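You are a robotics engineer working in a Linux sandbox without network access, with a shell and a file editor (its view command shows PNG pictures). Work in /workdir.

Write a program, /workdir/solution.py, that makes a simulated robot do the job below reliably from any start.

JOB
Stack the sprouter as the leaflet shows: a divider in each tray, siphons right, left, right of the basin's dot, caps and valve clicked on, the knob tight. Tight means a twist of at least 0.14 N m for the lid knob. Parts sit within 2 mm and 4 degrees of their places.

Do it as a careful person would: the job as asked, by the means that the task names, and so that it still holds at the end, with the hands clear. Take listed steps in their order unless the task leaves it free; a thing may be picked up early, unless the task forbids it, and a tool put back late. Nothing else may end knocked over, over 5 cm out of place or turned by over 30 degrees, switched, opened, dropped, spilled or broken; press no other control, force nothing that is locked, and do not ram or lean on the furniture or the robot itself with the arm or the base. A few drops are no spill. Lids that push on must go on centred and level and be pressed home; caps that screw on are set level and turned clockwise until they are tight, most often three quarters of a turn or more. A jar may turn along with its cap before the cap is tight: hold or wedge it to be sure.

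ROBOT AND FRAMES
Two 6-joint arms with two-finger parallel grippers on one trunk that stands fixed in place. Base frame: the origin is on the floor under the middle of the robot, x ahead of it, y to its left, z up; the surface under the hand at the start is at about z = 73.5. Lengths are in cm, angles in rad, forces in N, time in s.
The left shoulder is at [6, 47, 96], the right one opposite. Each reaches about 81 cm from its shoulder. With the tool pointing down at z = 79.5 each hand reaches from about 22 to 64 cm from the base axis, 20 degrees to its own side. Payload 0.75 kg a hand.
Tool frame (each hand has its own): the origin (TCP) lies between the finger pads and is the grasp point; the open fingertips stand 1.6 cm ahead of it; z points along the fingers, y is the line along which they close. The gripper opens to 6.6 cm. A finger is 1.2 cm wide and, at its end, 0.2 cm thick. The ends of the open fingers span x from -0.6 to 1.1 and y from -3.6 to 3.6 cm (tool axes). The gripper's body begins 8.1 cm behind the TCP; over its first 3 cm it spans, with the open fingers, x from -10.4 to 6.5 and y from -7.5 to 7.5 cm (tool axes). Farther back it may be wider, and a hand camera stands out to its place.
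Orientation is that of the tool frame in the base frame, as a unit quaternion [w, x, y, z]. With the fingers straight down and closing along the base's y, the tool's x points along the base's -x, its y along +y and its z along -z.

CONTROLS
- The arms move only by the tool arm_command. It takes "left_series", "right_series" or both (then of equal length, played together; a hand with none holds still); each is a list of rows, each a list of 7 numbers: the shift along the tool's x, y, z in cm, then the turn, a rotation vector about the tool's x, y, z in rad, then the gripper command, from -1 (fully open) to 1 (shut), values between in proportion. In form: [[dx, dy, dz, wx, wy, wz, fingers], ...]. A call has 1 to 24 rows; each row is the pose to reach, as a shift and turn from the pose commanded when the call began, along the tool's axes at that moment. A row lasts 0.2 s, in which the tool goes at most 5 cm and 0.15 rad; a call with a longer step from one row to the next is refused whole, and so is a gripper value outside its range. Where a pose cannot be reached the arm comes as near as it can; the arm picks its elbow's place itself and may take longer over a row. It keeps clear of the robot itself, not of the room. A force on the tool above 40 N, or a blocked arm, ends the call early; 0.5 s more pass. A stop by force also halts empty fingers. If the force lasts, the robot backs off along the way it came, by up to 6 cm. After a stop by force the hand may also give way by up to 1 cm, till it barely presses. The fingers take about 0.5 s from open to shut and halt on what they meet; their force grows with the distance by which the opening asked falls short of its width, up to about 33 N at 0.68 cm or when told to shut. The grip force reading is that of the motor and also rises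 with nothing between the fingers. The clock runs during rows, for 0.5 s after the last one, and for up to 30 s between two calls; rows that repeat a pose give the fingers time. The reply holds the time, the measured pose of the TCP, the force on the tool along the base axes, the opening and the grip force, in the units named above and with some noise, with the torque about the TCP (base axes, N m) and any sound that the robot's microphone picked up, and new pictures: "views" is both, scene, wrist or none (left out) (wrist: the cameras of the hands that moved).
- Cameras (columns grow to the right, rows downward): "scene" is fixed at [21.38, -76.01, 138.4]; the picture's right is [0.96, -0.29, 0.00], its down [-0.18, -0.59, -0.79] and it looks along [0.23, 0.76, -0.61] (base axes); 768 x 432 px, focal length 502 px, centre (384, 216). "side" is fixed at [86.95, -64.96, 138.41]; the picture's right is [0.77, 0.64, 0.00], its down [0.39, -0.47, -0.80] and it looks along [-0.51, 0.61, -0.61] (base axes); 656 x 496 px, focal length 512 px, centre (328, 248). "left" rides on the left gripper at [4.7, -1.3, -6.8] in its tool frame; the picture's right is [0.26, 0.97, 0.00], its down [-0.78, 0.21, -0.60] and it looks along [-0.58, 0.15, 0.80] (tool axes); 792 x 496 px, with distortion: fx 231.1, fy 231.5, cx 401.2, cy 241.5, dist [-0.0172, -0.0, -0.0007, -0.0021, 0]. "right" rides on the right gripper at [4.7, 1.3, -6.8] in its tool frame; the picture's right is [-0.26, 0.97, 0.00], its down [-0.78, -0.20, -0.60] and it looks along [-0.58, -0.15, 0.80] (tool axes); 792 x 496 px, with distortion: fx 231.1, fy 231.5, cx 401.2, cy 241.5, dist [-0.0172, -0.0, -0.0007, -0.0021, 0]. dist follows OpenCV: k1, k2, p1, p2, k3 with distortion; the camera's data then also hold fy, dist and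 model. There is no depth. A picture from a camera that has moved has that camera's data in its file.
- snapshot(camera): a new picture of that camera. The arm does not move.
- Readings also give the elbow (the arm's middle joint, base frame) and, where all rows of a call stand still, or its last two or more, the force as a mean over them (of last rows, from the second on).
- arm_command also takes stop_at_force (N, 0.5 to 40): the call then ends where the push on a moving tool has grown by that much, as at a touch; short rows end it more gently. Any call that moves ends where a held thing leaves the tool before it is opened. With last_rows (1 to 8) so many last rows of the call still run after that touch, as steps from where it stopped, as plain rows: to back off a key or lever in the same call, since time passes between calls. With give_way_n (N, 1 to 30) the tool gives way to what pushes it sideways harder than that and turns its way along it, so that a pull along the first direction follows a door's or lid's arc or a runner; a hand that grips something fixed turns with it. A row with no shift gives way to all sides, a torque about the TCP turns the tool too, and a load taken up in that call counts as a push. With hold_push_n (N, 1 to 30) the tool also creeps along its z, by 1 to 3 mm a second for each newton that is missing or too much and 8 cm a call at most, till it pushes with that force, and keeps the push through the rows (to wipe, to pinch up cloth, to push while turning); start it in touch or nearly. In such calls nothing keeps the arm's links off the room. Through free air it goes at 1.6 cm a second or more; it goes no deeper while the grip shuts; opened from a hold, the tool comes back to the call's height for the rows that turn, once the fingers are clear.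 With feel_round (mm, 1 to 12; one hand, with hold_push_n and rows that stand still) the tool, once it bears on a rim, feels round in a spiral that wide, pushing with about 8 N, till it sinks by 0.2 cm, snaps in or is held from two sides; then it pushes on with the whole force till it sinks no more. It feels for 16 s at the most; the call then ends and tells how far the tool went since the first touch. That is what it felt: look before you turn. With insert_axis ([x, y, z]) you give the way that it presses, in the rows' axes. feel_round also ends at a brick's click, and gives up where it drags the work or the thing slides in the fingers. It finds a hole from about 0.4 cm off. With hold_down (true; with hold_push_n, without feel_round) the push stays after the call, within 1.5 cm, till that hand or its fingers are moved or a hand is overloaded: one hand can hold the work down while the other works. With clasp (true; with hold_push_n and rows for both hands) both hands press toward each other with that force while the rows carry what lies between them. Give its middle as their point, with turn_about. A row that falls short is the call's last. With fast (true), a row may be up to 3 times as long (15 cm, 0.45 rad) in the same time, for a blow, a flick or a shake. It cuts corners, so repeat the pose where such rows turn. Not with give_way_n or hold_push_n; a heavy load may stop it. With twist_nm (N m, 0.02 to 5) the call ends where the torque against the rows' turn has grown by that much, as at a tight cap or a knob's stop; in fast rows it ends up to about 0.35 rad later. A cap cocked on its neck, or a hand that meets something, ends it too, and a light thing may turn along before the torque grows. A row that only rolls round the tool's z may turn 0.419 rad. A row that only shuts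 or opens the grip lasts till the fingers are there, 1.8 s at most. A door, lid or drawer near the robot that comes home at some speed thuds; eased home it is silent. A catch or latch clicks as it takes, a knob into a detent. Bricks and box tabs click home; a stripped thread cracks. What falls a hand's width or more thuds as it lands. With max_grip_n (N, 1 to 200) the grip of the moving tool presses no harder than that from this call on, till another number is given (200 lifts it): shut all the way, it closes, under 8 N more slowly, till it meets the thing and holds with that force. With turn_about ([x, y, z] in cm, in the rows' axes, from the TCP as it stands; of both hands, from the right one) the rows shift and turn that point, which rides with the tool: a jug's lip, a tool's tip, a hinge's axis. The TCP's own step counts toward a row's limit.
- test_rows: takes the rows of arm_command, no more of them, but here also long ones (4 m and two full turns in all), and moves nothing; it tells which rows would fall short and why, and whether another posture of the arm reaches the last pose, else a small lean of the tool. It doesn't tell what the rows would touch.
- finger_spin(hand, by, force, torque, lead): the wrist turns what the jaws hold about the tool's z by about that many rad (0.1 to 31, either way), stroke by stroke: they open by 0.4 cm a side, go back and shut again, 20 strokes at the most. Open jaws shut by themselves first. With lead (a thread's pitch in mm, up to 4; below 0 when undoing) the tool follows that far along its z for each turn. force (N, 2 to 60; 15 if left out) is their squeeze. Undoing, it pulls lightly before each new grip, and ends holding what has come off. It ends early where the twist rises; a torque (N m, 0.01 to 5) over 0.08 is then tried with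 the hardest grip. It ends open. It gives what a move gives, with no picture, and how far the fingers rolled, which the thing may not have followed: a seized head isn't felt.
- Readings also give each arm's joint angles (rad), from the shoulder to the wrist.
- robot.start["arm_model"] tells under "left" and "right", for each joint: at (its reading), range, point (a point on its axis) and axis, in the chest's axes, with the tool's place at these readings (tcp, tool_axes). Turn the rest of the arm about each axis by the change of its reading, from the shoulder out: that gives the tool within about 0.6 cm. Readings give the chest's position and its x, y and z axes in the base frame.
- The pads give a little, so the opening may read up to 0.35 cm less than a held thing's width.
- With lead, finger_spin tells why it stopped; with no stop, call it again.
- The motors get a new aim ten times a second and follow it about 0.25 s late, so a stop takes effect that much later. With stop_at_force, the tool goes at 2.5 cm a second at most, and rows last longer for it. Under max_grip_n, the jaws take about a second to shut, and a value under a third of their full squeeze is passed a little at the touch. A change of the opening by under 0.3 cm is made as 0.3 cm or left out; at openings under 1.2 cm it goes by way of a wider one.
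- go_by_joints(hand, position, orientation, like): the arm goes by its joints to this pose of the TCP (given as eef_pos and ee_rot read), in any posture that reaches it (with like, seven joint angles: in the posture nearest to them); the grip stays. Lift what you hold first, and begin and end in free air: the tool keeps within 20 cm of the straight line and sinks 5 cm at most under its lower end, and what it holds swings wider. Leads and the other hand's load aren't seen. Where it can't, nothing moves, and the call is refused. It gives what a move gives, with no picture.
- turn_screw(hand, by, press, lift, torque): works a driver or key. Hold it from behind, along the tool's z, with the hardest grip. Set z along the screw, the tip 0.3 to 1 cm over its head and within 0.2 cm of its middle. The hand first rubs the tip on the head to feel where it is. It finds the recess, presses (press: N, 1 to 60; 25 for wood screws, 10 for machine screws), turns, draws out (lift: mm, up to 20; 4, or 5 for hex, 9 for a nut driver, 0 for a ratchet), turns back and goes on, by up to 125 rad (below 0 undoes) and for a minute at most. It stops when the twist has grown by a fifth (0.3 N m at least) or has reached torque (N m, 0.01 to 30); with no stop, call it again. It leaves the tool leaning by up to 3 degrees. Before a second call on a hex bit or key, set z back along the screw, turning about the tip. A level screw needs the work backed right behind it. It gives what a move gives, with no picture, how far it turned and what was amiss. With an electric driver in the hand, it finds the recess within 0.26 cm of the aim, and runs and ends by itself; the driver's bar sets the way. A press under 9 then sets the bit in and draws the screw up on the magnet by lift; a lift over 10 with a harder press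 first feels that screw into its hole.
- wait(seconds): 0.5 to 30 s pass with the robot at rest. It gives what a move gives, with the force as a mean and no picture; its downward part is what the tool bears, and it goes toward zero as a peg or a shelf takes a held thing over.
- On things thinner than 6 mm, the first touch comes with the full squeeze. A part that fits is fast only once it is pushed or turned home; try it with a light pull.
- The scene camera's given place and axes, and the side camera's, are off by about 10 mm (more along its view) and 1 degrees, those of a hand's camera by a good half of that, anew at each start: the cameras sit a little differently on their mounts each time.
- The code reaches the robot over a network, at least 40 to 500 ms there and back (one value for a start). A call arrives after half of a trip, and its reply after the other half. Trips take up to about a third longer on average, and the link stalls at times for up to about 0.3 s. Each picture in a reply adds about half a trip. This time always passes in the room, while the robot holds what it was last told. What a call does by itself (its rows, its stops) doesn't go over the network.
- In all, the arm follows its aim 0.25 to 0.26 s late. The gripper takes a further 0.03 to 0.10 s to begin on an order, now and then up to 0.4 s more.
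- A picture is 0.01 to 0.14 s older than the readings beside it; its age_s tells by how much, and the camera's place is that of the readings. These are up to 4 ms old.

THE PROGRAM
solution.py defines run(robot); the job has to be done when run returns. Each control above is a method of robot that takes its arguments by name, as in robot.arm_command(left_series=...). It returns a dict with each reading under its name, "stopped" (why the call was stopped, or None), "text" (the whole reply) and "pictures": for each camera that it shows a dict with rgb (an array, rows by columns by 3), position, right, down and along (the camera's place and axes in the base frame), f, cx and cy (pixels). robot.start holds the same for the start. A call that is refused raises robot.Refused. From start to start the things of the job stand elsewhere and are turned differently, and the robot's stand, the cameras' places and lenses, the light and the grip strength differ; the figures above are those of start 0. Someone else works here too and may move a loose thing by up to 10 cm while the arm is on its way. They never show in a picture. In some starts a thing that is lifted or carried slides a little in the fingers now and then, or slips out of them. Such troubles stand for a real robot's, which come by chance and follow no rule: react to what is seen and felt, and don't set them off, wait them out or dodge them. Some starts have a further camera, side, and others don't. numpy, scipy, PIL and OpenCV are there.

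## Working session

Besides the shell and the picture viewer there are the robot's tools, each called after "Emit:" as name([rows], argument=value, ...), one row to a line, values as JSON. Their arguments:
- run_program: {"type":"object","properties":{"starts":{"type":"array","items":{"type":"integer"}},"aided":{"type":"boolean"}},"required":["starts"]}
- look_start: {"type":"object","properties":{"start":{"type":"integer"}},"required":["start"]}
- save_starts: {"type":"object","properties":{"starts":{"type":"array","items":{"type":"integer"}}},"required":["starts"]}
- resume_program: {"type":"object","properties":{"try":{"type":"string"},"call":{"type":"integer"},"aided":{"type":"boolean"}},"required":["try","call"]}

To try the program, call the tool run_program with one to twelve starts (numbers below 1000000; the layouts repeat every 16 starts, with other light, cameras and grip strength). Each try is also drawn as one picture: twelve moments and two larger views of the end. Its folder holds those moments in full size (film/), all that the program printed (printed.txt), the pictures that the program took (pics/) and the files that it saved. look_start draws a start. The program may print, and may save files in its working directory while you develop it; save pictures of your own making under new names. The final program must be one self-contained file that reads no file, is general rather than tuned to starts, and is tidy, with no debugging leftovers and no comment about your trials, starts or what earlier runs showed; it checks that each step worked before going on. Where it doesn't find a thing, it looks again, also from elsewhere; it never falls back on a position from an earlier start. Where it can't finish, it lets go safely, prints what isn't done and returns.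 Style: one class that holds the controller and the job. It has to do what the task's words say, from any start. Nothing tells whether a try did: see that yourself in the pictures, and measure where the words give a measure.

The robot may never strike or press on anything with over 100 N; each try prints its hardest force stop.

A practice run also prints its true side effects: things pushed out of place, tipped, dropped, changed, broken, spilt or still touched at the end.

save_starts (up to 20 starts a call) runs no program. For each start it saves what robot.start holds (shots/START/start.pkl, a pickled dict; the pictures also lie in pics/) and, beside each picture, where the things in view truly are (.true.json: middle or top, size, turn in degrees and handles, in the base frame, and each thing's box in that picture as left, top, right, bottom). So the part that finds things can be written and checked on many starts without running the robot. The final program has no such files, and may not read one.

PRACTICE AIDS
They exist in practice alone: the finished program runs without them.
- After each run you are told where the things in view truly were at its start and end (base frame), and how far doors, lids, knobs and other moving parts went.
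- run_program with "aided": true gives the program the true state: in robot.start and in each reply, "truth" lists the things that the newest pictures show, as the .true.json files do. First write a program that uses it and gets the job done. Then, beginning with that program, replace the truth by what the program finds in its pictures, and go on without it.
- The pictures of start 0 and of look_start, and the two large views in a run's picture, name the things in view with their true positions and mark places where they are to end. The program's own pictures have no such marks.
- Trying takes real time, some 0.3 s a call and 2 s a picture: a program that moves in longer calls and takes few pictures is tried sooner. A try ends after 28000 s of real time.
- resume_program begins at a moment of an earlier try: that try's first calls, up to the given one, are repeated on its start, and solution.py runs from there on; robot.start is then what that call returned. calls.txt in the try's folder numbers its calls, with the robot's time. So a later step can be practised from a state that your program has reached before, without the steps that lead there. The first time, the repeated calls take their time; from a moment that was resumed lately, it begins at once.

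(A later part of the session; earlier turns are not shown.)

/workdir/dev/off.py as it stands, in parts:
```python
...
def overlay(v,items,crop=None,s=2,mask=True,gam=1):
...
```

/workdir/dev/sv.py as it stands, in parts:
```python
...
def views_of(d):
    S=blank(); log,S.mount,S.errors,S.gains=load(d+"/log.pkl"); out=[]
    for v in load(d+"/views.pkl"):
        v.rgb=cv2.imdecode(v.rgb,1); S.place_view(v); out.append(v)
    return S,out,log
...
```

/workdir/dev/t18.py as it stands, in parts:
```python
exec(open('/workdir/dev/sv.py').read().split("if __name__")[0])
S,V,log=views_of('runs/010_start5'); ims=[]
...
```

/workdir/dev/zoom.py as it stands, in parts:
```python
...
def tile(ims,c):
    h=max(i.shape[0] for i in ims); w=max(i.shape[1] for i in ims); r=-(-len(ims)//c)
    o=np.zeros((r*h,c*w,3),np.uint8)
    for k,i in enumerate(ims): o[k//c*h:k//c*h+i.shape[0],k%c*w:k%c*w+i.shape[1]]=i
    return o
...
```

```bash
cd /workdir; cat dev/harness.py exp/x.py exp/e7.py dev/x.sh dev/build.sh dev/sv.py dev/tp.py dev/lg.py dev/mv.py dev/off.py; ls runs
```

```text
import pickle, glob, time
np.set_printoptions(precision=2, suppress=True, linewidth=200)
NAME={'sprouter basin':'basin','seed tray':'tray','water tank':'tank','sprouter lid':'lid','tray divider':'divider','siphon cap':'cap','drip valve':'valve','lid knob':'knob'}
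class Proxy:
    def __init__(s,r,n=0): s.r=r; s.n=n; s.start=r.start; s.Refused=r.Refused; s.log=[]
    def __getattr__(s,k):
        f=getattr(s.r,k)
        def g(**a):
            s.n+=1; o=f(**a); s.log.append((s.n,k,{x:y for x,y in a.items() if 'series' not in x},{x:y for x,y in o.items() if x not in('pictures','truth')})); return o
        return g
class Pk(pickle.Pickler):
    def reducer_override(s,o):
        import types
        return (types.SimpleNamespace,(),dict(vars(o))) if isinstance(o,Record) else NotImplemented
class Un(pickle.Unpickler):
    def find_class(s,m,n): return Record if n=='SimpleNamespace' else super().find_class(m,n)
def dump(o,f): Pk(open(f,'wb')).dump(o)
def load(f): return Un(open(f,'rb')).load()
def slim(v):
    d=dict(vars(v)); d['layers']={}; d['clear']=None; d['rgb']=cv2.imencode('.png',v.rgb)[1] if v.rgb.ndim==3 else v.rgb; return Record(**d)
def fat(S,v):
    v=Record(**vars(v)); v.rgb=cv2.imdecode(v.rgb,1); S.place_view(v); return v
def save(S,name):
    d={k:v for k,v in vars(S).items() if k not in('robot','reply','latest','views')}
    d['latest']={h:slim(v) for h,v in S.latest.items()}
    key=f"{S.reply['clock']}_{S.reply['left_eef_pos'][0]}_{S.reply['right_eef_pos'][1]}"
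    dump((S.robot.n,d),f'ck_{name}_{S.robot.n}_{key}.pkl')
def resume(cls,robot):
    st=robot.start
    S=cls(Proxy(robot))
    if st['clock']==0: return S,False
    fs=sorted(glob.glob(f"/workdir/runs/*/ck_*_{st['left_eef_pos'][0]}_{st['right_eef_pos'][1]}.pkl"))
    if not fs:
        def miss(f):
            c,a,b=map(float,f[:-4].split('_')[-3:]); return abs(c-st['clock'])*.05+abs(a-st['left_eef_pos'][0])+abs(b-st['right_eef_pos'][1])
        fs=[min(glob.glob('/workdir/runs/*/ck_*.pkl'),key=miss)]; print('nearest checkpoint',fs,st['clock'])
    S.robot.n,d=load(fs[-1]); vars(S).update(d); S.latest={h:fat(S,v) for h,v in S.latest.items()}
    return S,True
def six(a,b):
    return np.r_[(a[:3,3]-b[:3,3])*10,turn_of(a[:3,:3]@b[:3,:3].T)/DEG].round(1)
def f6(a,b): return ' '.join(f'{x:g}' for x in six(a,b)+0.)
MOVES=[]; DBG=open('dbg.txt','w')
class X(Sprouter):
    def p(s,*a): print(getattr(s.robot,'n',0),*a,file=DBG,flush=True)
    def move(s,h,*P,**k):
        q0=joints_for(h,s.read[h]); a0=joints_for(h,s.aim[h]); r=super().move(h,*P,**k)
        MOVES.append((s.robot.n,h,q0,a0,s.joints_at(h,P[-1]),joints_for(h,s.aim[h]),joints_for(h,s.read[h]),0,six(s.pose(h),P[-1]),s.held[h] and s.held[h].kind)); return r
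    def view(s,h):
        v=super().view(h); v.n=s.robot.n; s.views.append(v); return v
    def note(s,r):
        super().note(r)
        t=' | '.join(l for l in r['text'].split('\n') if l and not l.startswith(('left_','right_','chest','clock','left j','right j','stops so far'))) if hasattr(s,'views') else ''
        if t: s.p('  >',t.replace('; the commanded pose is now the measured one','').replace(' tool went since the first touch','')[:260])
        return r
    def refine(s,kind,pose,views,*a,**k):
        f=super().refine(kind,pose,views,*a,**k)
        for v in views: v.items=[(kind,f.pose)]
        d=six(f.pose,pose)
        if kind in ROUND: d=np.r_[d[:3],round(np.arccos(min(1,abs(f.pose[:3,2]@pose[:3,2])))/DEG,1)]
        s.p(f'  fit {kind}/{len(views)} {f.score:.2f} {f.support:.2f} seen {f.seen:.1f}:',' '.join(f'{x:g}' for x in d+0.)); return f
    def orient(s,part,views):
        a=part.pose; r=super().orient(part,views)
        if s.stack or len(views)<3: s.p('  orient',part.kind,r,np.round(getattr(s,'last_merits',0),2),'turned',round(norm(turn_of(a@inv(part.pose)))/DEG))
        return r
    def check_hold(s,h):
        part=s.held[h]; a=part.in_hand; super().check_hold(h); f=s.last_hold; del s.last_hold; s.views[-1].items=[(part.kind,f.pose)]
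        s.p(f'  hold w {s.opening(h)} {f.support:.2f} seen {f.seen:.1f}:',f6(inv(s.views[-1].tool)@f.pose,a))
    def grab(s,part,plan):
        T=plan.start@plan.grasp.pose; s.p('GRAB',part.kind,plan.hand,part.pose[:3,3].round(1),'lean',round(np.arccos(-T[2,2])/DEG),'to',plan.goal[:3,3].round(1)); super().grab(part,plan); s.p('  miss',f6(s.pose(plan.hand),T),'w',s.opening(plan.hand))
    def insert(s,h,goal):
        part=s.held[h]; s.p('  hover',f6(s.pose(h)@part.in_hand,goal)); super().insert(h,goal); s.p('  in',f6(s.pose(h)@part.in_hand,goal),'F',s.reply[h+'_force'],'w',s.opening(h))
def done(S):
    dump([slim(v) for v in S.views],'views.pkl'); dump((S.robot.log,S.mount,S.errors,S.gains),'log.pkl'); dump(MOVES,'moves.pkl')
def run(robot):
    S,res=resume(X,robot); S.views=[]
    try: job(S)
    except Exception:
        import traceback; S.p(traceback.format_exc()[-900:]); print('failed')
    finally: done(S)
def job(S):
    if not S.parts:
        S.take_stock(*S.calibrate()); del S.last_fits; save(S,'stock'); S.p('table',S.table,len(S.parts))
    if not S.stack:
        S.slide_basin(); save(S,'basin')
    S.lay_out(); save(S,'laid')
    for step in STEPS[len(S.stack)-1:]:
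        S.add(*step); save(S,step[0]+str(len(S.stack)))
#!/bin/sh
cd /workdir; cat exp/x.py exp/$1.py > /tmp/e.py; dev/build.sh /tmp/e.py
#!/bin/sh
cd /workdir; if [ -n "$1" ]; then cat src/*.py dev/harness.py $1 > solution.py; else cat src/*.py fin/z_run.py > solution.py; fi; python3 -m py_compile solution.py && wc -l solution.py
exec(open('/workdir/dev/off.py').read())
exec(open("/workdir/dev/harness.py").read())
def views_of(d):
    S=blank(); log,S.mount,S.errors,S.gains=load(d+"/log.pkl"); out=[]
    for v in load(d+"/views.pkl"):
        v.rgb=cv2.imdecode(v.rgb,1); S.place_view(v); out.append(v)
    return S,out,log
if __name__=='__main__':
    S,V,log=views_of(sys.argv[1]); sel=[int(x) for x in sys.argv[2].split(',')] if len(sys.argv)>2 and sys.argv[2] else [v.n for v in V]; ims=[]; px=int(sys.argv[3]) if len(sys.argv)>3 else 135
    for v in V:
        if v.n in sel:
            it=getattr(v,'items',[])
            if it:
                u=pixels(v.lens,carried(inv(v.camera)@it[0][1],corners(it[0][0]))); u=np.clip(u,0,[792,496]); c=(u.min(0)+u.max(0))/2; r=min(max((u.max(0)-u.min(0)).max()*.6,40),246); c=np.clip(c,r,[792-r,496-r])
                im=overlay(v,it,np.r_[c-r,c+r],px/r,True,.8).copy()
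            else: im=overlay(v,[],(200,0,600,400),px/200,False,.8).copy()
            cv2.putText(im,str(v.n),(3,14),0,.5,(0,0,255),2); ims.append(im)
    cv2.imwrite('/workdir/v/a.png',tile(ims,max(1,min(len(ims),700//px))))
exec(open('/workdir/dev/off.py').read()); exec(open('/workdir/dev/harness.py').read())
def ck(pat):
    f=sorted(glob.glob(f'/workdir/runs/{pat}*.pkl'))[-1]; S=blank(); n,d=load(f); vars(S).update(d); S.latest={h:fat(S,v) for h,v in S.latest.items()}; return S
if __name__=='__main__':
  for s in (0,1,2,9,13,15):
    S=ck(f'012_start{s}/ck_stock'); B=S.parts[0]; t=time.time()
    F=S.free_places('basin',[p for p in S.parts if p.kind in('basin','lid')],.8); G=min(F,key=lambda P:max(norm(P[:2,3]-SHOULDER[h][:2]) for h in HANDS))
    print(s,len(F),G[:3,3],heading(G[:3,0])/DEG,[round(norm(G[:2,3]-SHOULDER[h][:2])) for h in HANDS],round(time.time()-t,2),S.table, B.pose[:3,3],heading(B.pose[:3,0])/DEG)
import pickle,sys
log=pickle.load(open(sys.argv[1]+'/log.pkl','rb'))[0]; lo,hi=map(int,sys.argv[2:4]); h=sys.argv[4]
for n,k,a,o in log:
    if lo<=n<=hi:
        t=' | '.join(l for l in o['text'].split('\n') if l and not l.startswith(('left_','right_','chest','clock','left j','right j','stops so')))
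        print(n,k[:4],o['clock'],o[h+'_eef_pos'],'F',o[h+'_force'],'M',o[h+'_moment'],'w',o[h+'_grip_width'],{x:y for x,y in a.items() if x not in('views','position','orientation','hand','insert_axis')} or '',t[:200])
import pickle,sys,numpy as np
np.set_printoptions(precision=0,suppress=True,linewidth=200)
M=pickle.load(open(sys.argv[1]+'/moves.pkl','rb')); lo,hi=map(int,sys.argv[2:4])
for n,h,q0,a0,goal,aim,q,ways,err,held in M:
    if lo<=n<=hi: print(n,h[0],'want',(goal-q0)*1000,'daim',(aim-a0)*1000,'miss',(q-goal)*1000,'lag',(q-aim)*1000,err[:3].tolist(),held or '')
import sys,glob,json,pickle,time; sys.path.insert(0,'/workdir/dev')
from zoom import tile,zoom
def src(*names):
    return ''.join(open(f).read() for f in sorted(glob.glob('/workdir/src/*.py')) if not names or f.split('/')[-1][0] in names)
exec(src())
np.set_printoptions(precision=2,suppress=True,linewidth=170)
def pic(f):
    d=json.load(open(f.replace('.png','.json'))); d['rgb']=cv2.imread(f)[:,:,::-1].copy(); return d
def blank():
    class R: start=pickle.load(open('/workdir/shots/0/start.pkl','rb'))
    return Sprouter(R)
def load_run(s,run='007'):
    d=f'/workdir/runs/{run}_start{s}'; V,moves,tr=pickle.load(open(d+'/log.pkl','rb'))
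    fs=[f for f in sorted(glob.glob(d+'/pics/*.png')) if '/000_' not in f]
    S=blank(); views=[]
    for (tag,h,read,w),f in zip(V,fs):
        assert h in f; v=S.make_view(h,pic(f),read,w); v.tag=tag; v.file=f; views.append(v)
    return S,views,tr
def overlay(v,items,crop=None,s=2,mask=True,gam=1):
    im=((v.rgb/255.)**gam*255).astype(np.uint8)
    if mask: im[(cv2.morphologyEx(v.clear,cv2.MORPH_GRADIENT,np.ones((2,2)))>0)]=(0,160,255)
    im=cv2.resize(im,None,fx=s,fy=s,interpolation=cv2.INTER_CUBIC)
    for kind,pose in items:
        for pts,sg in (KINDS[kind].edges if isinstance(kind,str) else [(kind,0)]):
            P=carried(inv(v.camera)@pose,pts)
            for u in pixels(v.lens,outline(P,60)[0] if sg else P):
                cv2.circle(im,(int(((u[0]+.5)*s-.5)*16),int(((u[1]+.5)*s-.5)*16)),14,(255,0,255) if sg>0 else (255,255,0),-1,cv2.LINE_AA,4)
    if crop is not None:
        c=[int(x*s) for x in crop]; im=im[max(0,c[1]):c[3],max(0,c[0]):c[2]]
    return im[:,:,::-1]
NAME={'sprouter basin':'basin','seed tray':'tray','water tank':'tank','sprouter lid':'lid','tray divider':'divider','siphon cap':'cap','drip valve':'valve','lid knob':'knob'}
def shape_fit(S,kind,make,x0,items,spread,names=None,step=.04):
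    """items: list of [pose, views]; maximise the summed merit over shape parameters"""
    from scipy.optimize import minimize
    def f(x,keep=False):
        KINDS[kind].edges=make(*x); t=0
        for it in items:
            r=it[2].fit(kind,it[0],it[1],spread,search=False); t+=r.support
            if keep: it[0]=r.pose
        return -t/len(items)
    x=np.array(x0,float); print(x,f(x,True))
    for k in range(2):
        r=minimize(f,x,method='Nelder-Mead',options=dict(initial_simplex=np.vstack([x,x+step*np.eye(len(x))]),maxfev=25*len(x),xatol=.005,fatol=.001)); x=r.x; print(np.round(x,3).tolist(),f(x,True))
    return x
def load_cal(s):
    S,views,tr=load_run(s); S.mount,S.errors,S.gains,P=pickle.load(open(f'/workdir/dev/cal{s}.pkl','rb'))
    for v in views: S.place_view(v)
    B=[x for x in tr if x['name']=='sprouter basin'][0]; dy=(heading(P[:3,0])-B['yaw']*DEG+np.pi/4)%(np.pi/2)-np.pi/4
    W=frame(P[:3,3])@spun(dy)@frame(-np.array(B['centre'])); S.table=P[2,3]-2; S.W=W; S.B=P
    parts=[(NAME[x['name']],W@frame(x['centre'])@spun(x['yaw']*DEG),x) for x in tr if x['name'] in NAME]
    return S,[v for v in views if v.tag in('survey','cal')],parts
def near_views(views,pose,n=6,S=None):
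    c=[]
    for v in views:
        p=carried(inv(v.camera),pose[:3,3]); u=pixels(v.lens,p)
        if p[2]>3 and 5<u[0]<787 and 5<u[1]<490 and v.clear[int(u[1]),int(u[0])]: c.append((norm(p)**2/(v.camera[2,3]-pose[2,3]),v))
    return [v for _,v in sorted(c,key=lambda x:x[0])[:n]]
def around(v,pose,r=60):
    c=np.clip(pixels(v.lens,carried(inv(v.camera),pose[:3,3])),r,[792-r,496-r]).astype(int); return np.r_[c-r,c+r]
002_start12
003_start12
004_start12
005_start12
005_start5
006_start12
006_start4
007_start0
007_start1
007_start11
007_start2
007_start3
007_start5
007_start6
007_start8
008_start2
008_start3
008_start5
009_start5
010_start5
011_start5
012_start0
012_start1
012_start13
012_start15
012_start2
012_start9
013_start2
014_start0
014_start13
014_start15
014_start2
```

```bash
cd /workdir; ls runs/014_start15 | head -40; cat runs/014_start15/dbg.txt | cut -c1-230
```

```text
calls.txt
ck_basin_52_139.3_28.31_-45.03.pkl
ck_cap3_173_409.2_27.41_0.36.pkl
ck_cap6_247_575.9_27.3_0.8.pkl
ck_cap9_311_720.0_27.2_0.23.pkl
ck_divider10_334_762.5_27.2_0.35.pkl
ck_divider4_197_456.0_27.4_1.1.pkl
ck_divider7_269_619.0_27.26_0.81.pkl
ck_knob14_429_961.0_27.53_3.39.pkl
ck_laid_129_308.1_27.59_-28.11.pkl
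ck_lid13_405_903.9_27.53_0.61.pkl
ck_stock_41_109.8_27.8_-44.9.pkl
ck_tank11_360_812.6_33.7_-44.24.pkl
ck_tray2_151_350.9_33.63_-44.13.pkl
ck_tray5_222_505.9_33.32_-44.49.pkl
ck_tray8_289_659.7_34.74_-44.44.pkl
ck_valve12_387_868.9_27.55_-2.2.pkl
dbg.txt
film
film.png
log.pkl
moves.pkl
pics
printed.txt
solution.py
views.pkl
41 table 73.83131758943951 14
43   fit basin/2 0.46 0.61 seen 1.8: 0.1 0.8 -0.8 0 0 0.1
43 GRAB basin left [48.5  3.2 75.8] lean 0 to [33.6  0.4 75.8]
45   fit basin/1 0.42 0.56 seen 0.8: 0.2 0 -0.5 0 -0.1 0
47   miss 0.6 1.1 -1 -0.1 0 -0.1 w 0.78
52   fit basin/2 0.37 0.53 seen 1.8: -0.5 0.4 -1.1 0 0 -0.2
56   fit cap/2 0.41 0.42 seen 2.0: 0.3 -0.5 -0.1 3.1
56   orient cap True [0.93 0.37] turned 0
58   fit cap/2 0.55 0.56 seen 2.0: 0.3 0.4 -0.3 1.2
58 GRAB cap right [ 43.9 -11.8  75.4] lean 41 to [ 41.6 -28.4  75.8]
60   fit cap/1 0.70 0.78 seen 1.0: 1.4 -0.2 -3.7 0.4
62   miss 0.2 0 -0.7 0.2 -0.1 -0.1 w 1.48
63   hold w 1.48 0.66 seen 0.9: -1 -0.5 2.4 0.3 1.6 -0.3
71   fit cap/2 0.53 0.55 seen 2.0: 2 4.2 -0.6 3.2
71   orient cap True [0.68 0.19] turned 0
75   fit cap/2 0.57 0.57 seen 2.0: 0 0 0.1 0.9
75 GRAB cap right [ 40.5 -19.7  75.4] lean 0 to [ 46.4 -21.2  75.6]
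77   fit cap/1 0.61 0.62 seen 1.0: -0.8 0.5 -1.8 1
79   miss -0.2 -0.1 0 0.1 0 -0.3 w 1.48
80   hold w 1.48 0.64 seen 0.6: -1.3 -0.2 2.4 0.1 3.5 0.6
87   fit cap/2 0.51 0.53 seen 2.0: 0.5 -1 -1.9 0
87   orient cap True [0.93 0.42] turned 0
89   fit cap/2 0.46 0.46 seen 2.0: -0.5 0.7 -0.4 0.2
89 GRAB cap right [ 46.5 -21.3  75.4] lean 41 to [ 36.8 -21.2  75.8]
91   fit cap/1 0.72 0.73 seen 1.0: -1.2 2.5 -1.3 0.2
93   miss 0.8 0.4 -0.8 0.2 0.2 0.2 w 1.48
94   hold w 1.48 0.73 seen 0.8: -1 -1.1 0.5 0.1 -0.1 -0.2
97   > stopped in row 3 (right hand): the force on the tool passed its limit at 41 N (the readings are from after the stop)
103   fit valve/2 0.51 0.57 seen 2.0: 0.4 -0.2 -2.5 1.2
103 GRAB valve right [ 30.4 -13.9  75.1] lean 45 to [ 36.  -29.2  75.8]
105   fit valve/1 0.58 0.70 seen 1.0: 1.7 -1.1 -0.9 0.1
107   miss 0.2 1.4 1.6 0.3 -0.3 -0.2 w 1.86
108   hold w 1.86 0.66 seen 0.7: -0.7 0.9 1.2 -0.8 -1.4 1
116   fit valve/2 0.44 0.45 seen 2.0: -1.6 0.7 -2.4 0.3
116   orient valve True [1.29 0.13] turned 0
118   fit valve/2 0.62 0.63 seen 1.9: -0.5 0.6 -0.6 0.1
118 GRAB valve right [ 35.8 -28.9  75.5] lean 45 to [ 36.  -29.2  76.2]
120   fit valve/1 0.78 0.80 seen 1.0: 0.3 1.4 -0.3 0.4
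122   miss -0.3 0.3 -0.8 0.1 0.2 -0.2 w 1.86
123   hold w 1.86 0.50 seen 1.0: -1.8 -0.1 1.4 -0.5 -1.9 -1.3
133   fit tray/2 0.53 0.55 seen 1.8: 0.4 -0.5 0 0 -0.1 0.2
133   orient tray True [ 0.99 -0.03  0.    0.  ] turned 0
133 GRAB tray left [37.7 28.4 76.5] lean 0 to [34.2  0.8 79. ]
135   fit tray/1 0.41 0.46 seen 0.8: -0.1 -0.4 -0.1 -0.1 0.2 0.1
137   miss -0.7 0.6 -0.1 0.3 0.2 0 w 0.2
138   hold w 0.2 0.52 seen 0.4: 0.6 1.5 3.5 -2 -1 0.5
140   fit basin/2 0.48 0.52 seen 1.0: 1 -0.1 0.1 0 0 0.1
140   hold w 0.2 0.49 seen 0.5: 0.1 0 5.9 -0.3 0.2 0.1
146   hover -0.2 -0.5 8.9 -0.2 0.5 0.1
147   in 0.3 -0.9 -2.6 -0.3 0.1 -0.1 F [0.3, -0.2, 1.6] w 0.2
151   fit tray/2 0.62 0.64 seen 1.8: -0.4 -0.1 -1.5 0 0 -0.1
156   fit cap/2 0.59 0.61 seen 2.0: -0.8 0.1 -2.9 0.2
156 GRAB cap right [ 37.5 -20.7  75.5] lean 0 to [34.2 -2.1 78.7]
158   fit cap/1 0.64 0.66 seen 1.0: -0.3 0.8 -1 0.2
160   miss -1 0.6 -0.9 0.3 -0.1 0.2 w 1.42
161   hold w 1.42 0.64 seen 0.7: -1 0.2 -0.3 1.8 -1.3 0
163   fit tray/2 0.57 0.60 seen 1.6: 0.1 1 1.3 0 0 0
163   hold w 1.42 0.61 seen 0.8: 0.1 0 0 0.5 -0.9 0
167   hover 0 -0.1 20.7 0.1 0.2 -0.1
168   > the right: [0.03, 0.12, -0.32] | heard: snap | stopped in row 3 (right hand): it sank and bears again, or is held from two sides
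168   in 0.7 2 -4.2 0.5 -0.6 -0.2 F [-4.5, -6.3, 0.0] w 1.39
173   fit cap/2 0.48 0.52 seen 2.0: 1.1 0.4 -0.9 0.1
176   fit divider/2 0.53 0.54 seen 2.0: 0.3 0 -1.8 -0.4 0.9 -0.1
176 GRAB divider right [ 51.8 -29.   75.6] lean 0 to [34.2  0.8 78.9]
178   fit divider/1 0.67 0.70 seen 1.0: -0.8 -0.2 -3.9 0.1 -0.1 0.3
180   miss 1.2 -0.3 2.7 0.3 -0.3 0.1 w 0.17
181   hold w 0.17 0.76 seen 0.5: 0.4 -0.3 1.2 0.7 0.5 0
184   fit tray/2 0.64 0.69 seen 1.9: 0.4 0.5 -0.8 0.1 0 0.1
184   hold w 0.17 0.80 seen 0.5: 0 -0.1 0.7 0.3 0.6 0.3
192   hover -0.2 -0.5 38.8 -0.1 0.2 0
193   in -1 5.5 1.2 0.7 -0.3 0.3 F [1.7, 3.3, 2.8] w 0.17
197   fit divider/2 0.47 0.48 seen 2.0: -5.1 5.2 0.3 0.3 0 -0.1
201   fit tray/2 0.55 0.56 seen 1.8: -0.2 0.1 -0.7 0 -0.3 0
201   orient tray True [ 1.51  0.2   0.01 -0.07] turned 0
201 GRAB tray left [52.6 26.7 76.4] lean 0 to [34.3  0.9 82. ]
203   fit tray/1 0.44 0.48 seen 0.8: 0 0.4 -0.1 0.2 -0.1 0
205   miss 0.1 -0.7 -0.8 -0.2 0.1 -0.1 w 0.2
206   hold w 0.2 0.59 seen 0.4: 0.7 1.1 3 -1.8 -0.9 0.5
209   fit tray/2 0.43 0.59 seen 1.1: -0.9 -2.1 -0.7 0 -0.1 0.2
209   hold w 0.2 0.49 seen 0.4: 0.2 0.5 0.9 -0.3 -0.1 0.1
217   hover 0.1 0.8 7.7 0.3 -0.1 0.1
218   in 0.7 -1.8 -1.8 -0.4 0 0 F [1.1, -1.3, 3.5] w 0.2
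222   fit tray/2 0.59 0.61 seen 1.8: 0.3 -0.5 0.4 -0.1 0 0.1
227   fit cap/2 0.53 0.54 seen 2.0: -0.1 -0.1 -0.3 1.3
227 GRAB cap right [ 41.5 -23.6  75.6] lean 0 to [34.2  3.4 81.8]
229   fit cap/1 0.61 0.62 seen 1.0: -0.2 0.2 -0.3 0.2
231   miss -0.3 -0.8 -1.1 0.3 -0.1 0.3 w 1.48
232   hold w 1.48 0.63 seen 0.7: -0.9 0.2 1.3 1 -1.6 0.1
235   fit tray/2 0.58 0.62 seen 1.8: 0.2 0.8 0.7 0.2 0 0
235   hold w 1.48 0.60 seen 0.8: 0.1 0.2 -0.3 0.6 -1.1 0
241   hover 0.5 0 21.4 -0.1 0.1 0
242   > the right: [0.02, 0.11, -0.04]
242   in 0.4 2.8 -1 0.4 -0.2 -0.6 F [-7.1, -14.5, 12.7] w 1.48
247   fit cap/2 0.60 0.63 seen 2.0: 0.1 2.5 1 0.2
249   fit divider/2 0.49 0.50 seen 2.0: 0.1 -0.1 -1.8 -1.4 0.7 0
249 GRAB divider right [ 51.1 -32.4  75.6] lean 0 to [34.2  0.7 82. ]
251   fit divider/1 0.68 0.72 seen 1.0: -0.4 -0.4 -4.8 0.2 -0.1 0
253   miss 1.4 -0.4 2 0.3 -0.3 -0.3 w 0.17
254   hold w 0.17 0.81 seen 0.5: 0.5 -0.3 1 0.9 0.9 0.3
257   fit tray/2 0.58 0.62 seen 1.9: -0.5 2.6 -0.3 0 0 -0.2
257   hold w 0.17 0.81 seen 0.5: -0.1 -0.1 0.2 0.2 0.8 0.3
264   hover -0.2 -0.5 29.8 -0.3 0.1 0.1
265   in -0.8 -1 -1.7 -0.1 0 -0.2 F [-1.2, -2.8, 8.1] w 0.17
269   fit divider/2 0.47 0.48 seen 2.0: -2.8 -1 -1.3 0.3 0.1 -0.2
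273   fit tray/2 0.64 0.64 seen 1.9: 0.5 -0.2 -1.9 0.4 -0.4 0.1
273   orient tray True [ 1.55  0.07  0.06 -0.16] turned 0
273 GRAB tray left [42.9 47.3 76.4] lean 12 to [34.2  1.  85.1]
275   fit tray/1 0.35 0.40 seen 0.7: 0.3 0.2 -0.3 0.1 -0.2 -0.1
277   miss 1.1 -0.3 1.4 0.2 -0.2 0 w 0.2
278   hold w 0.2 0.54 seen 0.4: 2.2 2.7 10.2 -2.9 -0.9 0.7
280   fit tray/2 0.46 0.64 seen 1.6: -0.1 -2.4 0 -0.1 0.1 -0.1
280   hold w 0.2 0.56 seen 0.4: 0.3 1.3 1.5 -1.5 0 0.4
284   hover -0.3 -0.5 10.1 -0.3 0.2 0.2
285   in 0.5 -0.4 -1.4 -0.4 -0.3 0.2 F [1.7, -1.5, 2.4] w 0.2
289   fit tray/2 0.56 0.57 seen 1.8: 0.4 -5.1 2.4 -2.7 -0.1 0.3
294   fit cap/2 0.55 0.56 seen 2.0: -0.5 2.3 -2.5 0.3
294 GRAB cap right [ 41.4 -28.2  75.6] lean 0 to [34.2 -2.6 85.3]
296   fit cap/1 0.68 0.69 seen 1.0: -0.2 0.5 -1.1 0.2
298   miss -0.8 0.7 -1.3 0.1 0 -0.1 w 1.45
299   hold w 1.45 0.64 seen 0.8: -1.6 -0.2 2.4 0.5 -0.5 0.1
301   fit tray/2 0.57 0.58 seen 1.9: 1.6 1.3 0.8 0.2 -0.2 0
301   hold w 1.45 0.57 seen 0.8: 0.5 0.1 -0.7 0.5 -0.5 0.1
305   hover -0.3 -0.3 21.2 -0.1 0 0.1
306   > the right: [-0.07, 0.39, -0.38]
306   in -1.1 5.2 -5.3 0 -0.5 -0.9 F [-4.9, -8.3, 7.0] w 1.45
311   fit cap/2 0.49 0.52 seen 2.0: -0.9 4.4 -4 2.6
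314   fit divider/2 0.47 0.48 seen 2.0: -0.1 0 -0.1 -1.3 0.8 -0.1
314 GRAB divider right [ 50.5 -35.9  75.8] lean 36 to [34.4  0.3 85.3]
316   fit divider/1 0.63 0.68 seen 1.0: 3.3 -1.6 -5.6 0.3 -0.1 0.2
318   miss 1.4 0.3 1.2 0 0 0.3 w 0.17
319   hold w 0.17 0.75 seen 0.3: -2.3 0.1 3.2 0.1 -2.5 -0.9
321   fit tray/2 0.50 0.55 seen 1.9: -0.3 4.1 -2.2 2.5 0.3 -0.4
321   hold w 0.17 0.85 seen 0.3: 1.3 0.5 1.3 -0.5 1.9 -0.6
329   hover 0 0.9 30.3 -0.4 -0.1 0.7
330   in 3.9 7.3 22.2 1.3 -2 0.9 F [-2.2, -4.3, 21.0] w 0.17
334   fit divider/2 0.44 0.46 seen 2.0: 0.5 0.1 -1 -0.1 -0.2 10.4
339   fit tank/2 0.52 0.53 seen 1.6: -2.1 0.5 0.2 -2 -0.1 -0.4
339 GRAB tank left [63.7 41.9 76.7] lean 6 to [34.3  0.7 88.8]
341   fit tank/1 0.44 0.46 seen 0.8: -0.3 0.1 -0.2 -0.2 0 0
343   miss -2.7 0.1 -6.3 0 0.8 0 w 0.2
344   hold w 0.2 0.50 seen 0.4: 0.1 -1.3 1.9 -0.3 0.5 0.3
347   fit tray/2 0.37 0.52 seen 0.8: 0.2 0.5 -0.9 -0.1 0.1 -0.1
347   hold w 0.2 0.49 seen 0.4: 0 -0.1 0.3 0.2 0.2 0
355   hover 1.5 -0.3 7.3 0 -0.5 0.3
356   in 0.9 -1.5 -1.6 -0.3 -0.1 -0.2 F [0.6, -0.4, 6.4] w 0.2
360   fit tank/2 0.36 0.50 seen 1.8: 0.5 -1 -0.2 -0.1 -0.3 0.1
365   fit valve/2 0.52 0.55 seen 2.0: -0.8 0.4 -3.6 0.1
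365 GRAB valve right [ 35.9 -29.1  75.9] lean 0 to [34.4  0.7 88.5]
367   fit valve/1 0.71 0.73 seen 1.0: -0.3 0.3 -0.3 0.1
369   miss -0.2 0.3 -0.3 0 -0.1 0.3 w 1.83
370   hold w 1.83 0.71 seen 0.8: -0.1 -0.1 -0.4 0.5 -1.6 -0.2
373   fit tank/2 0.55 0.57 seen 1.6: 0.6 0.4 0.7 0.4 0 0
373   hold w 1.83 0.61 seen 0.9: 0 0.1 -0.2 -0.1 -0.1 0
381   hover -0.4 -0.9 25.9 -0.4 0.5 0
382   > the right: [-0.04, 0.22, -0.51] | stopped in row 3 (right hand): it sank and bears again, or is held from two sides
382   in -0.2 4.2 1.4 0.9 -0.1 0.3 F [-4.0, -8.1, -2.4] w 1.83
387   fit valve/2 0.28 0.30 seen 2.0: -0.4 3.5 1.4 0.4
389   fit lid/2 0.74 0.77 seen 1.8: 0.6 -0.4 -1.3 0.3 -0.3 0
389 GRAB lid right [ 57.1 -20.1  76.3] lean 0 to [34.4  0.7 92.2]
391   fit lid/1 0.81 0.82 seen 0.7: -0.2 -0.2 0.6 0.5 0 0
393   miss -0.2 1.2 1.4 0 -0.3 0 w 2.09
394   hold w 2.09 0.83 seen 0.5: -0.1 0 -0.4 0 0.3 -0.1
396   fit tank/2 0.48 0.53 seen 0.7: -0.1 2.4 1.4 0.1 0 0.6
396   hold w 2.09 0.81 seen 0.5: 0.1 -0.2 -0.1 -0.1 -0.2 0.1
400   hover 0 0 10.3 0.2 0 0
401   in 1.2 1.7 1.8 0.5 -0.2 -0.4 F [0.4, 2.0, 3.5] w 2.09
405   fit lid/2 0.63 0.63 seen 1.9: 0.1 -0.9 -1.6 -0.1 0.1 -0.3
407   fit knob/2 0.41 0.42 seen 2.0: 0.1 -0.3 0.2 0.5
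407 GRAB knob right [ 30. -23.  75.] lean 12 to [34.5  0.9 94.2]
409   fit knob/1 0.46 0.52 seen 1.0: 0 0 -0.3 0.1
411   miss 0.6 0.3 -0.3 0.1 -0.3 0 w 3.04
412   hold w 3.04 0.27 seen 0.8: -1.1 0.8 2 0.5 -0.9 -0.3
415   fit lid/2 0.67 0.68 seen 1.7: -0.6 -0.5 -0.2 0.4 0.4 0.2
415   hold w 3.04 0.20 seen 0.8: -1.4 1.3 -1.1 1.3 -3.8 -0.6
423   hover -0.9 -1 15.9 -0.2 0.1 -0.1
424   > the right: [0.04, 0.04, -0.18]
424   in 1.7 1.7 2.1 2 -2.4 1.6 F [-1.2, 0.9, 9.0] w 3.07
429   fit knob/2 0.37 0.38 seen 2.0: 0.6 0.7 4.1 0.7
```

View /workdir/start0/pics/000_scene.png

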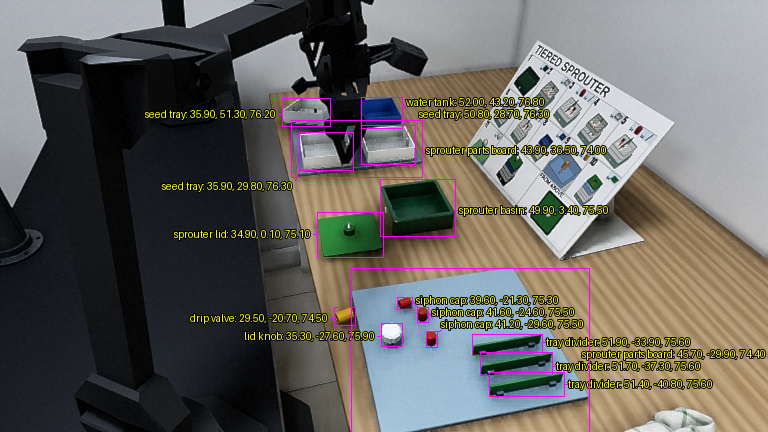

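```bash
cd /workdir; python3 dev/mv.py runs/014_start15 185 194; python3 dev/mv.py runs/014_start15 258 266;  python3 dev/mv.py runs/014_start15 141 148; python3 dev/lg.py runs/014_start15 379 384 right;  python3 dev/lg.py runs/014_start15 421 426 right
```

```text
185 r want [  -1.   36.  187.    4. -215.  -12.] daim [  -8.   37.  198.    8. -219.  -17.] miss [  1.  -6.  14.   1. -10.  -5.] lag [ 4.  3. 13. -3. -7. -1.] [-1.0, -0.3, -0.7] divider
186 r want [ -1.  18.   8.  -1. -23.   5.] daim [  0.  16.  16.  -5. -30.   6.] miss [ 0. -4.  8. -1. -6. -4.] lag [ 3.  0. 13.  0. -7. -6.] [-0.1, -0.5, -0.2] divider
187 r want [ -0.  14.   6.   1. -18.   3.] daim [  0.  13.  10.   5. -23.  -0.] miss [-0. 10. -0.  4.  3. -1.] lag [ 3. 11.  9.  0.  0. -2.] [-1.4, -1.1, -5.2] divider
188 r want [  0.  -2.   9.  -4. -20.   0.] daim [  0. -30.   9.  -5. -18.   0.] miss [-1. -1. -8.  1.  3.  5.] lag [ 3. 39.  1.  3.  1.  3.] [1.0, 1.4, 2.8] divider
189 r want [ 0. -0.  0.  0.  8. -6.] daim [ 0. -0.  0.  0. 16. -6.] miss [ 0. -1.  1. -5.  6. -0.] lag [ 3. 38.  2. -1. -0.  3.] [0.0, -1.5, 0.2] divider
190 r want [ 0.  0. -0.  4. -7.  1.] daim [ 0. -0.  0.  7. -8.  0.] miss [-0. -2. -1. -0.  7.  0.] lag [ 2. 36.  1. -4.  8.  4.] [-0.2, -0.9, 1.4] divider
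191 r want [ 0.  0. -0.  2. -5. -1.] daim [ 0. -0.  0.  1.  0. -1.] miss [ 0. -1.  0. -0.  3.  1.] lag [ 3. 35.  2. -4.  7.  5.] [-0.4, -0.5, 0.4] divider
192 r want [-0.  0. -0. -0. -3. -1.] daim [ 0. -0.  0.  0.  0.  0.] miss [-0.  1. -2.  0.  4.  0.] lag [ 3. 36. -0. -4.  8.  4.] [-0.2, -0.4, 0.1] divider
193 r want [   1.   54.   44.   -2. -102.   -0.] daim [  6.  81.  39.  -8. -98.   0.] miss [  6.  -2. -15.   3.   4.  -0.] lag [  3.   7. -10.   4.   8.   4.] [-1.1, 5.2, 5.2] divider
258 r want [  -1.   27.  202.   14. -213.   -1.] daim [   0.   16.  248.   16. -238.  -10.] miss [  2.  12. -16.   0.   9.  -2.] lag [ -0.  15. -10.  -3.   7.   1.] [-0.3, 1.2, -2.2] divider
259 r want [ -1.  -5.  46.  -0. -47.   2.] daim [ -6. -32.  37.   0. -41.   5.] miss [ -1.   3. -11.   1.   9.  -1.] lag [  3.  45. -12.  -3.  10.  -3.] [0.4, 0.4, 1.4] divider
260 r want [  1.   4.  32.  -1. -37.   1.] daim [  0.  38.  26.  -5. -31.  -0.] miss [-2.  3.  1. -1.  0.  5.] lag [ 2. 14. -5.  1.  5.  2.] [0.9, -1.2, -2.2] divider
261 r want [  2.   2.  12.   1. -19.  -5.] daim [  6.   6.  13.   5. -19.  -6.] miss [-1.  4. -6. -1.  4. -1.] lag [ -2.  15. -12.  -5.   9.   3.] [0.9, -0.1, -0.6] divider
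262 r want [ 0. -0.  0.  4.  2. -1.] daim [ 0.  0.  0.  3. 10.  0.] miss [ 0. -0. 11.  3. -4.  1.] lag [-2. 15. -1. -1. -3.  3.] [-1.5, -1.4, -3.1] divider
263 r want [ -0.   0.  -0.  -3. -10.  -1.] daim [  0.   0.   0.  -6. -19.  -1.] miss [ 1.  1. -1. -3.  4. -1.] lag [-1. 16. -2. -1. 10.  2.] [-0.3, -0.5, -0.4] divider
264 r want [-0.  0. -0.  0. -3.  2.] daim [ 0.  0.  0. -0. -1.  7.] miss [-0.  1. -1. -0.  3. -3.] lag [-1. 17. -3. -1. 11. -5.] [-0.2, -0.4, -0.1] divider
265 r want [  0.  33.  52.   1. -90.   1.] daim [  0.  39.  58.   4. -87.  -2.] miss [ 0. -7.  5. -0.  4.  4.] lag [-0.  4. -4. -4. 11.  2.] [-0.8, -0.9, 2.3] divider
141 l want [  96. -346.  836.    9. -485.   82.] daim [ 102. -373.  847.   13. -486.   82.] miss [-1. -7.  9. -0. -3. -4.] lag [-6. 34.  7. -1. -0. -8.] [-1.2, 0.9, 1.3] tray
142 l want [  1.  26.   5.   1. -29.   3.] daim [  0.  52.   9.   1. -31.  -0.] miss [-2.  1.  5.  1. -1. -2.] lag [-6.  9.  7. -0.  1. -7.] [-1.3, 0.8, -1.5] tray
143 l want [  2.  15.   4.  -0. -23.   1.] daim [  0.  15.   9.   0. -24.  -1.] miss [ 0.  1. -3. -2.  4.  1.] lag [-5.  9. -1. -2.  5. -3.] [0.1, -0.4, 0.6] tray
144 l want [ -0.  10.   9.   2. -20.  -2.] daim [  0.  11.   6.   1. -18.  -6.] miss [ 1.  2. -6. -3.  3.  3.] lag [-4. 11. -3. -4.  6.  4.] [0.6, -0.8, 0.6] tray
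145 l want [ 0. -0.  0.  0.  5. -0.] daim [ 0.  0.  0.  0. 12.  0.] miss [ 1.  2.  3.  2.  2. -3.] lag [-2. 13. -0. -2. -0.  0.] [0.1, 1.8, -1.5] tray
146 l want [-0.  0. -0. -6. -7.  6.] daim [  0.   0.   0. -12. -11.  12.] miss [ 0.  0.  1. -4. -3.  0.] lag [-2. 13.  1.  1.  1. -5.] [-0.3, -0.5, -0.3] tray
147 l want [ -3.  20.  11.  11. -32.  -8.] daim [ -5.  22.  12.  13. -34. -13.] miss [ 2. -1. -3. -5.  1.  6.] lag [ 2. 10. -4. -6.  4.  6.] [0.5, -0.8, 1.1] tray
379 arm_ 854.6 [34.09, 0.37, 92.87] F [-2.8, -4.8, 0.4] M [-0.09, 0.12, 0.01] w 1.83  
380 arm_ 855.6 [34.09, 0.37, 92.86] F [-3.2, -4.0, 0.7] M [-0.12, 0.09, -0.01] w 1.83  
381 arm_ 856.7 [34.1, 0.37, 92.85] F [-3.0, -4.4, 0.5] M [-0.11, 0.06, 0.04] w 1.83  
382 arm_ 861.2 [34.12, 0.85, 90.4] F [-4.0, -8.1, -2.4] M [0.11, -0.03, -0.01] w 1.83 {'hold_push_n': 25, 'feel_round': 3} the right tool went since the first touch: [-0.04, 0.22, -0.51] | stopped in row 3 (right hand): it sank and bears again, or is held from two sides; the commanded pose is now the measured one
383 arm_ 862.6 [34.21, 0.94, 90.42] F [0.7, 1.9, 0.5] M [-0.17, -0.01, 0.02] w 3.04  
384 arm_ 864.9 [34.32, 1.01, 96.55] F [1.4, 2.0, -3.6] M [0.12, -0.11, -0.02] w 3.04  
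421 arm_ 933.2 [34.06, 0.67, 97.67] F [2.3, 3.1, -1.6] M [-0.08, 0.16, 0.02] w 3.04  
422 arm_ 934.2 [34.05, 0.68, 97.71] F [3.4, 5.0, -0.8] M [-0.11, 0.16, 0.03] w 3.04  
423 arm_ 935.2 [34.06, 0.68, 97.74] F [2.9, 6.0, -0.3] M [-0.08, 0.1, 0.0] w 3.04  
424 arm_ 953.7 [34.27, 0.85, 96.35] F [-1.2, 0.9, 9.0] M [-0.04, -0.22, -0.02] w 3.07 {'hold_push_n': 8, 'feel_round': 3} the right tool went since the first touch: [0.04, 0.04, -0.18]
425 arm_ 955.1 [34.15, 0.66, 95.65] F [1.4, 1.3, 1.6] M [0.01, -0.1, 0.02] w 4.26  
426 arm_ 957.4 [34.16, 0.59, 100.67] F [-0.7, 0.1, -3.0] M [0.11, -0.07, 0.0] w 4.26  
```

```bash
cd /workdir; cat runs/014_start15/printed.txt | cut -c1-600 | tail -40; ls runs/014_start15/film; cat shots/15/pics/000_scene.true.json | head -c 2500
```

```text
00_0s.png
01_39s.png
02_82s.png
03_108s.png
04_161s.png
05_229s.png
06_320s.png
07_446s.png
08_612s.png
09_714s.png
10_834s.png
11_961s.png
{"time_s": 0.0, "things": [{"name": "sprouter basin", "centre": [48.5, 3.3, 75.5], "size": [12.6, 12.6, 4.0], "yaw": -98.0, "tilt": 0, "foot_top_z": [73.5, 77.5], "box": [396, 197, 469, 260]}, {"name": "seed tray", "centre": [37.6, 28.7, 76.3], "size": [11.6, 11.6, 3.6], "yaw": -97.0, "tilt": 0, "foot_top_z": [74.5, 78.1], "box": [405, 135, 461, 177]}, {"name": "tray divider", "centre": [51.8, -28.8, 75.6], "size": [0.3, 10.9, 2.2], "yaw": -100.0, "tilt": 0, "foot_top_z": [74.5, 76.7], "box": [356, 322, 403, 362]}, {"name": "seed tray", "centre": [42.8, 47.7, 76.3], "size": [11.6, 11.6, 3.6], "yaw": -88.0, "tilt": 0, "foot_top_z": [74.5, 78.1], "box": [449, 111, 498, 147]}, {"name": "tray divider", "centre": [51.2, -32.3, 75.6], "size": [0.3, 10.9, 2.2], "yaw": -100.0, "tilt": 0, "foot_top_z": [74.5, 76.7], "box": [343, 335, 391, 377]}, {"name": "seed tray", "centre":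 [52.5, 27.0, 76.3], "size": [11.6, 11.6, 3.6], "yaw": -97.0, "tilt": 0, "foot_top_z": [74.5, 78.1], "box": [453, 152, 512, 198]}, {"name": "tray divider", "centre": [50.6, -35.7, 75.6], "size": [0.3, 10.9, 2.2], "yaw": -100.0, "tilt": 0, "foot_top_z": [74.5, 76.7], "box": [330, 349, 378, 392]}, {"name": "water tank", "centre": [63.6, 42.3, 76.6], "size": [11.6, 11.6, 4.6], "yaw": 145.0, "tilt": 7, "foot_top_z": [73.4, 79.8], "box": [509, 133, 571, 178]}, {"name": "sprouter lid", "centre": [57.1, -19.9, 76.1], "size": [11.6, 11.6, 3.3], "yaw": -81.0, "tilt": 0, "foot_top_z": [74.5, 77.8], "box": [388, 288, 461, 353]}, {"name": "siphon cap", "centre": [43.9, -11.6, 75.3], "size": [1.6, 1.6, 2.0], "yaw": 142.0, "tilt": 90, "foot_top_z": [74.5, 76.1], "box": [380, 259, 390, 270]}, {"name": "siphon cap", "centre": [40.4, -20.0, 75.3], "size": [1.6, 1.6, 2.0], "yaw": -22.0, "tilt": 90, "foot_top_z": [74.5, 76.1], "box": [345, 279, 356, 291]}, {"name": "siphon cap", "centre": [41.6, -23.4, 75.5], "size": [1.6, 1.6, 2.0], "yaw": -100.0, "tilt": 0, "foot_top_z": [74.5, 76.5], "box": [343, 293, 351, 305]}, {"name": "drip valve", "centre": [30.3, -13.8, 74.9], "size": [2.0, 2.0, 2.8], "yaw": 166.0, "tilt": 180, "foot_top_z": [73.5, 76.3], "box": [322, 242, 332, 256]}, {"name": "lid knob", "centre": [30.0, -22.9, 74.9], "size": [3.2, 3.2, 2.8], "yaw": 0.0, "tilt": 0, "foot_top_z": [73.5, 76.3], "box": [293, 268, 309, 285]}, {"name": "sprouter parts board", "centre": [46.0, -24.2, 74.4], "size": [27.0, 30.0, 1.8], "yaw": -100.0, "tilt": 0, "foot_top_z": [73.5, 75.3], "box": [261, 241, 465, 419]}, {"name":
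```

```bash
cd /workdir; export OMP_NUM_THREADS=1 OPENBLAS_NUM_THREADS=1; cat > dev/full.py <<'E'
exec(open('/workdir/dev/sv.py').read().split("if __name__")[0])
S,V,log=views_of(sys.argv[1]); sel=[int(x) for x in sys.argv[2].split(',')]; sc=float(sys.argv[3]) if len(sys.argv)>3 else 1
ims=[]
for v in V:
    if v.n in sel:
        im=overlay(v,getattr(v,'items',[]),None,sc,True,.8).copy(); cv2.putText(im,str(v.n),(3,14),0,.5,(0,0,255),2); ims.append(im)
cv2.imwrite('/workdir/v/a.png',tile(ims,int(sys.argv[4]) if len(sys.argv)>4 else 2))
E
python3 dev/full.py runs/014_start15 138,140,278,280 0.9
```

```text
(no output)
```

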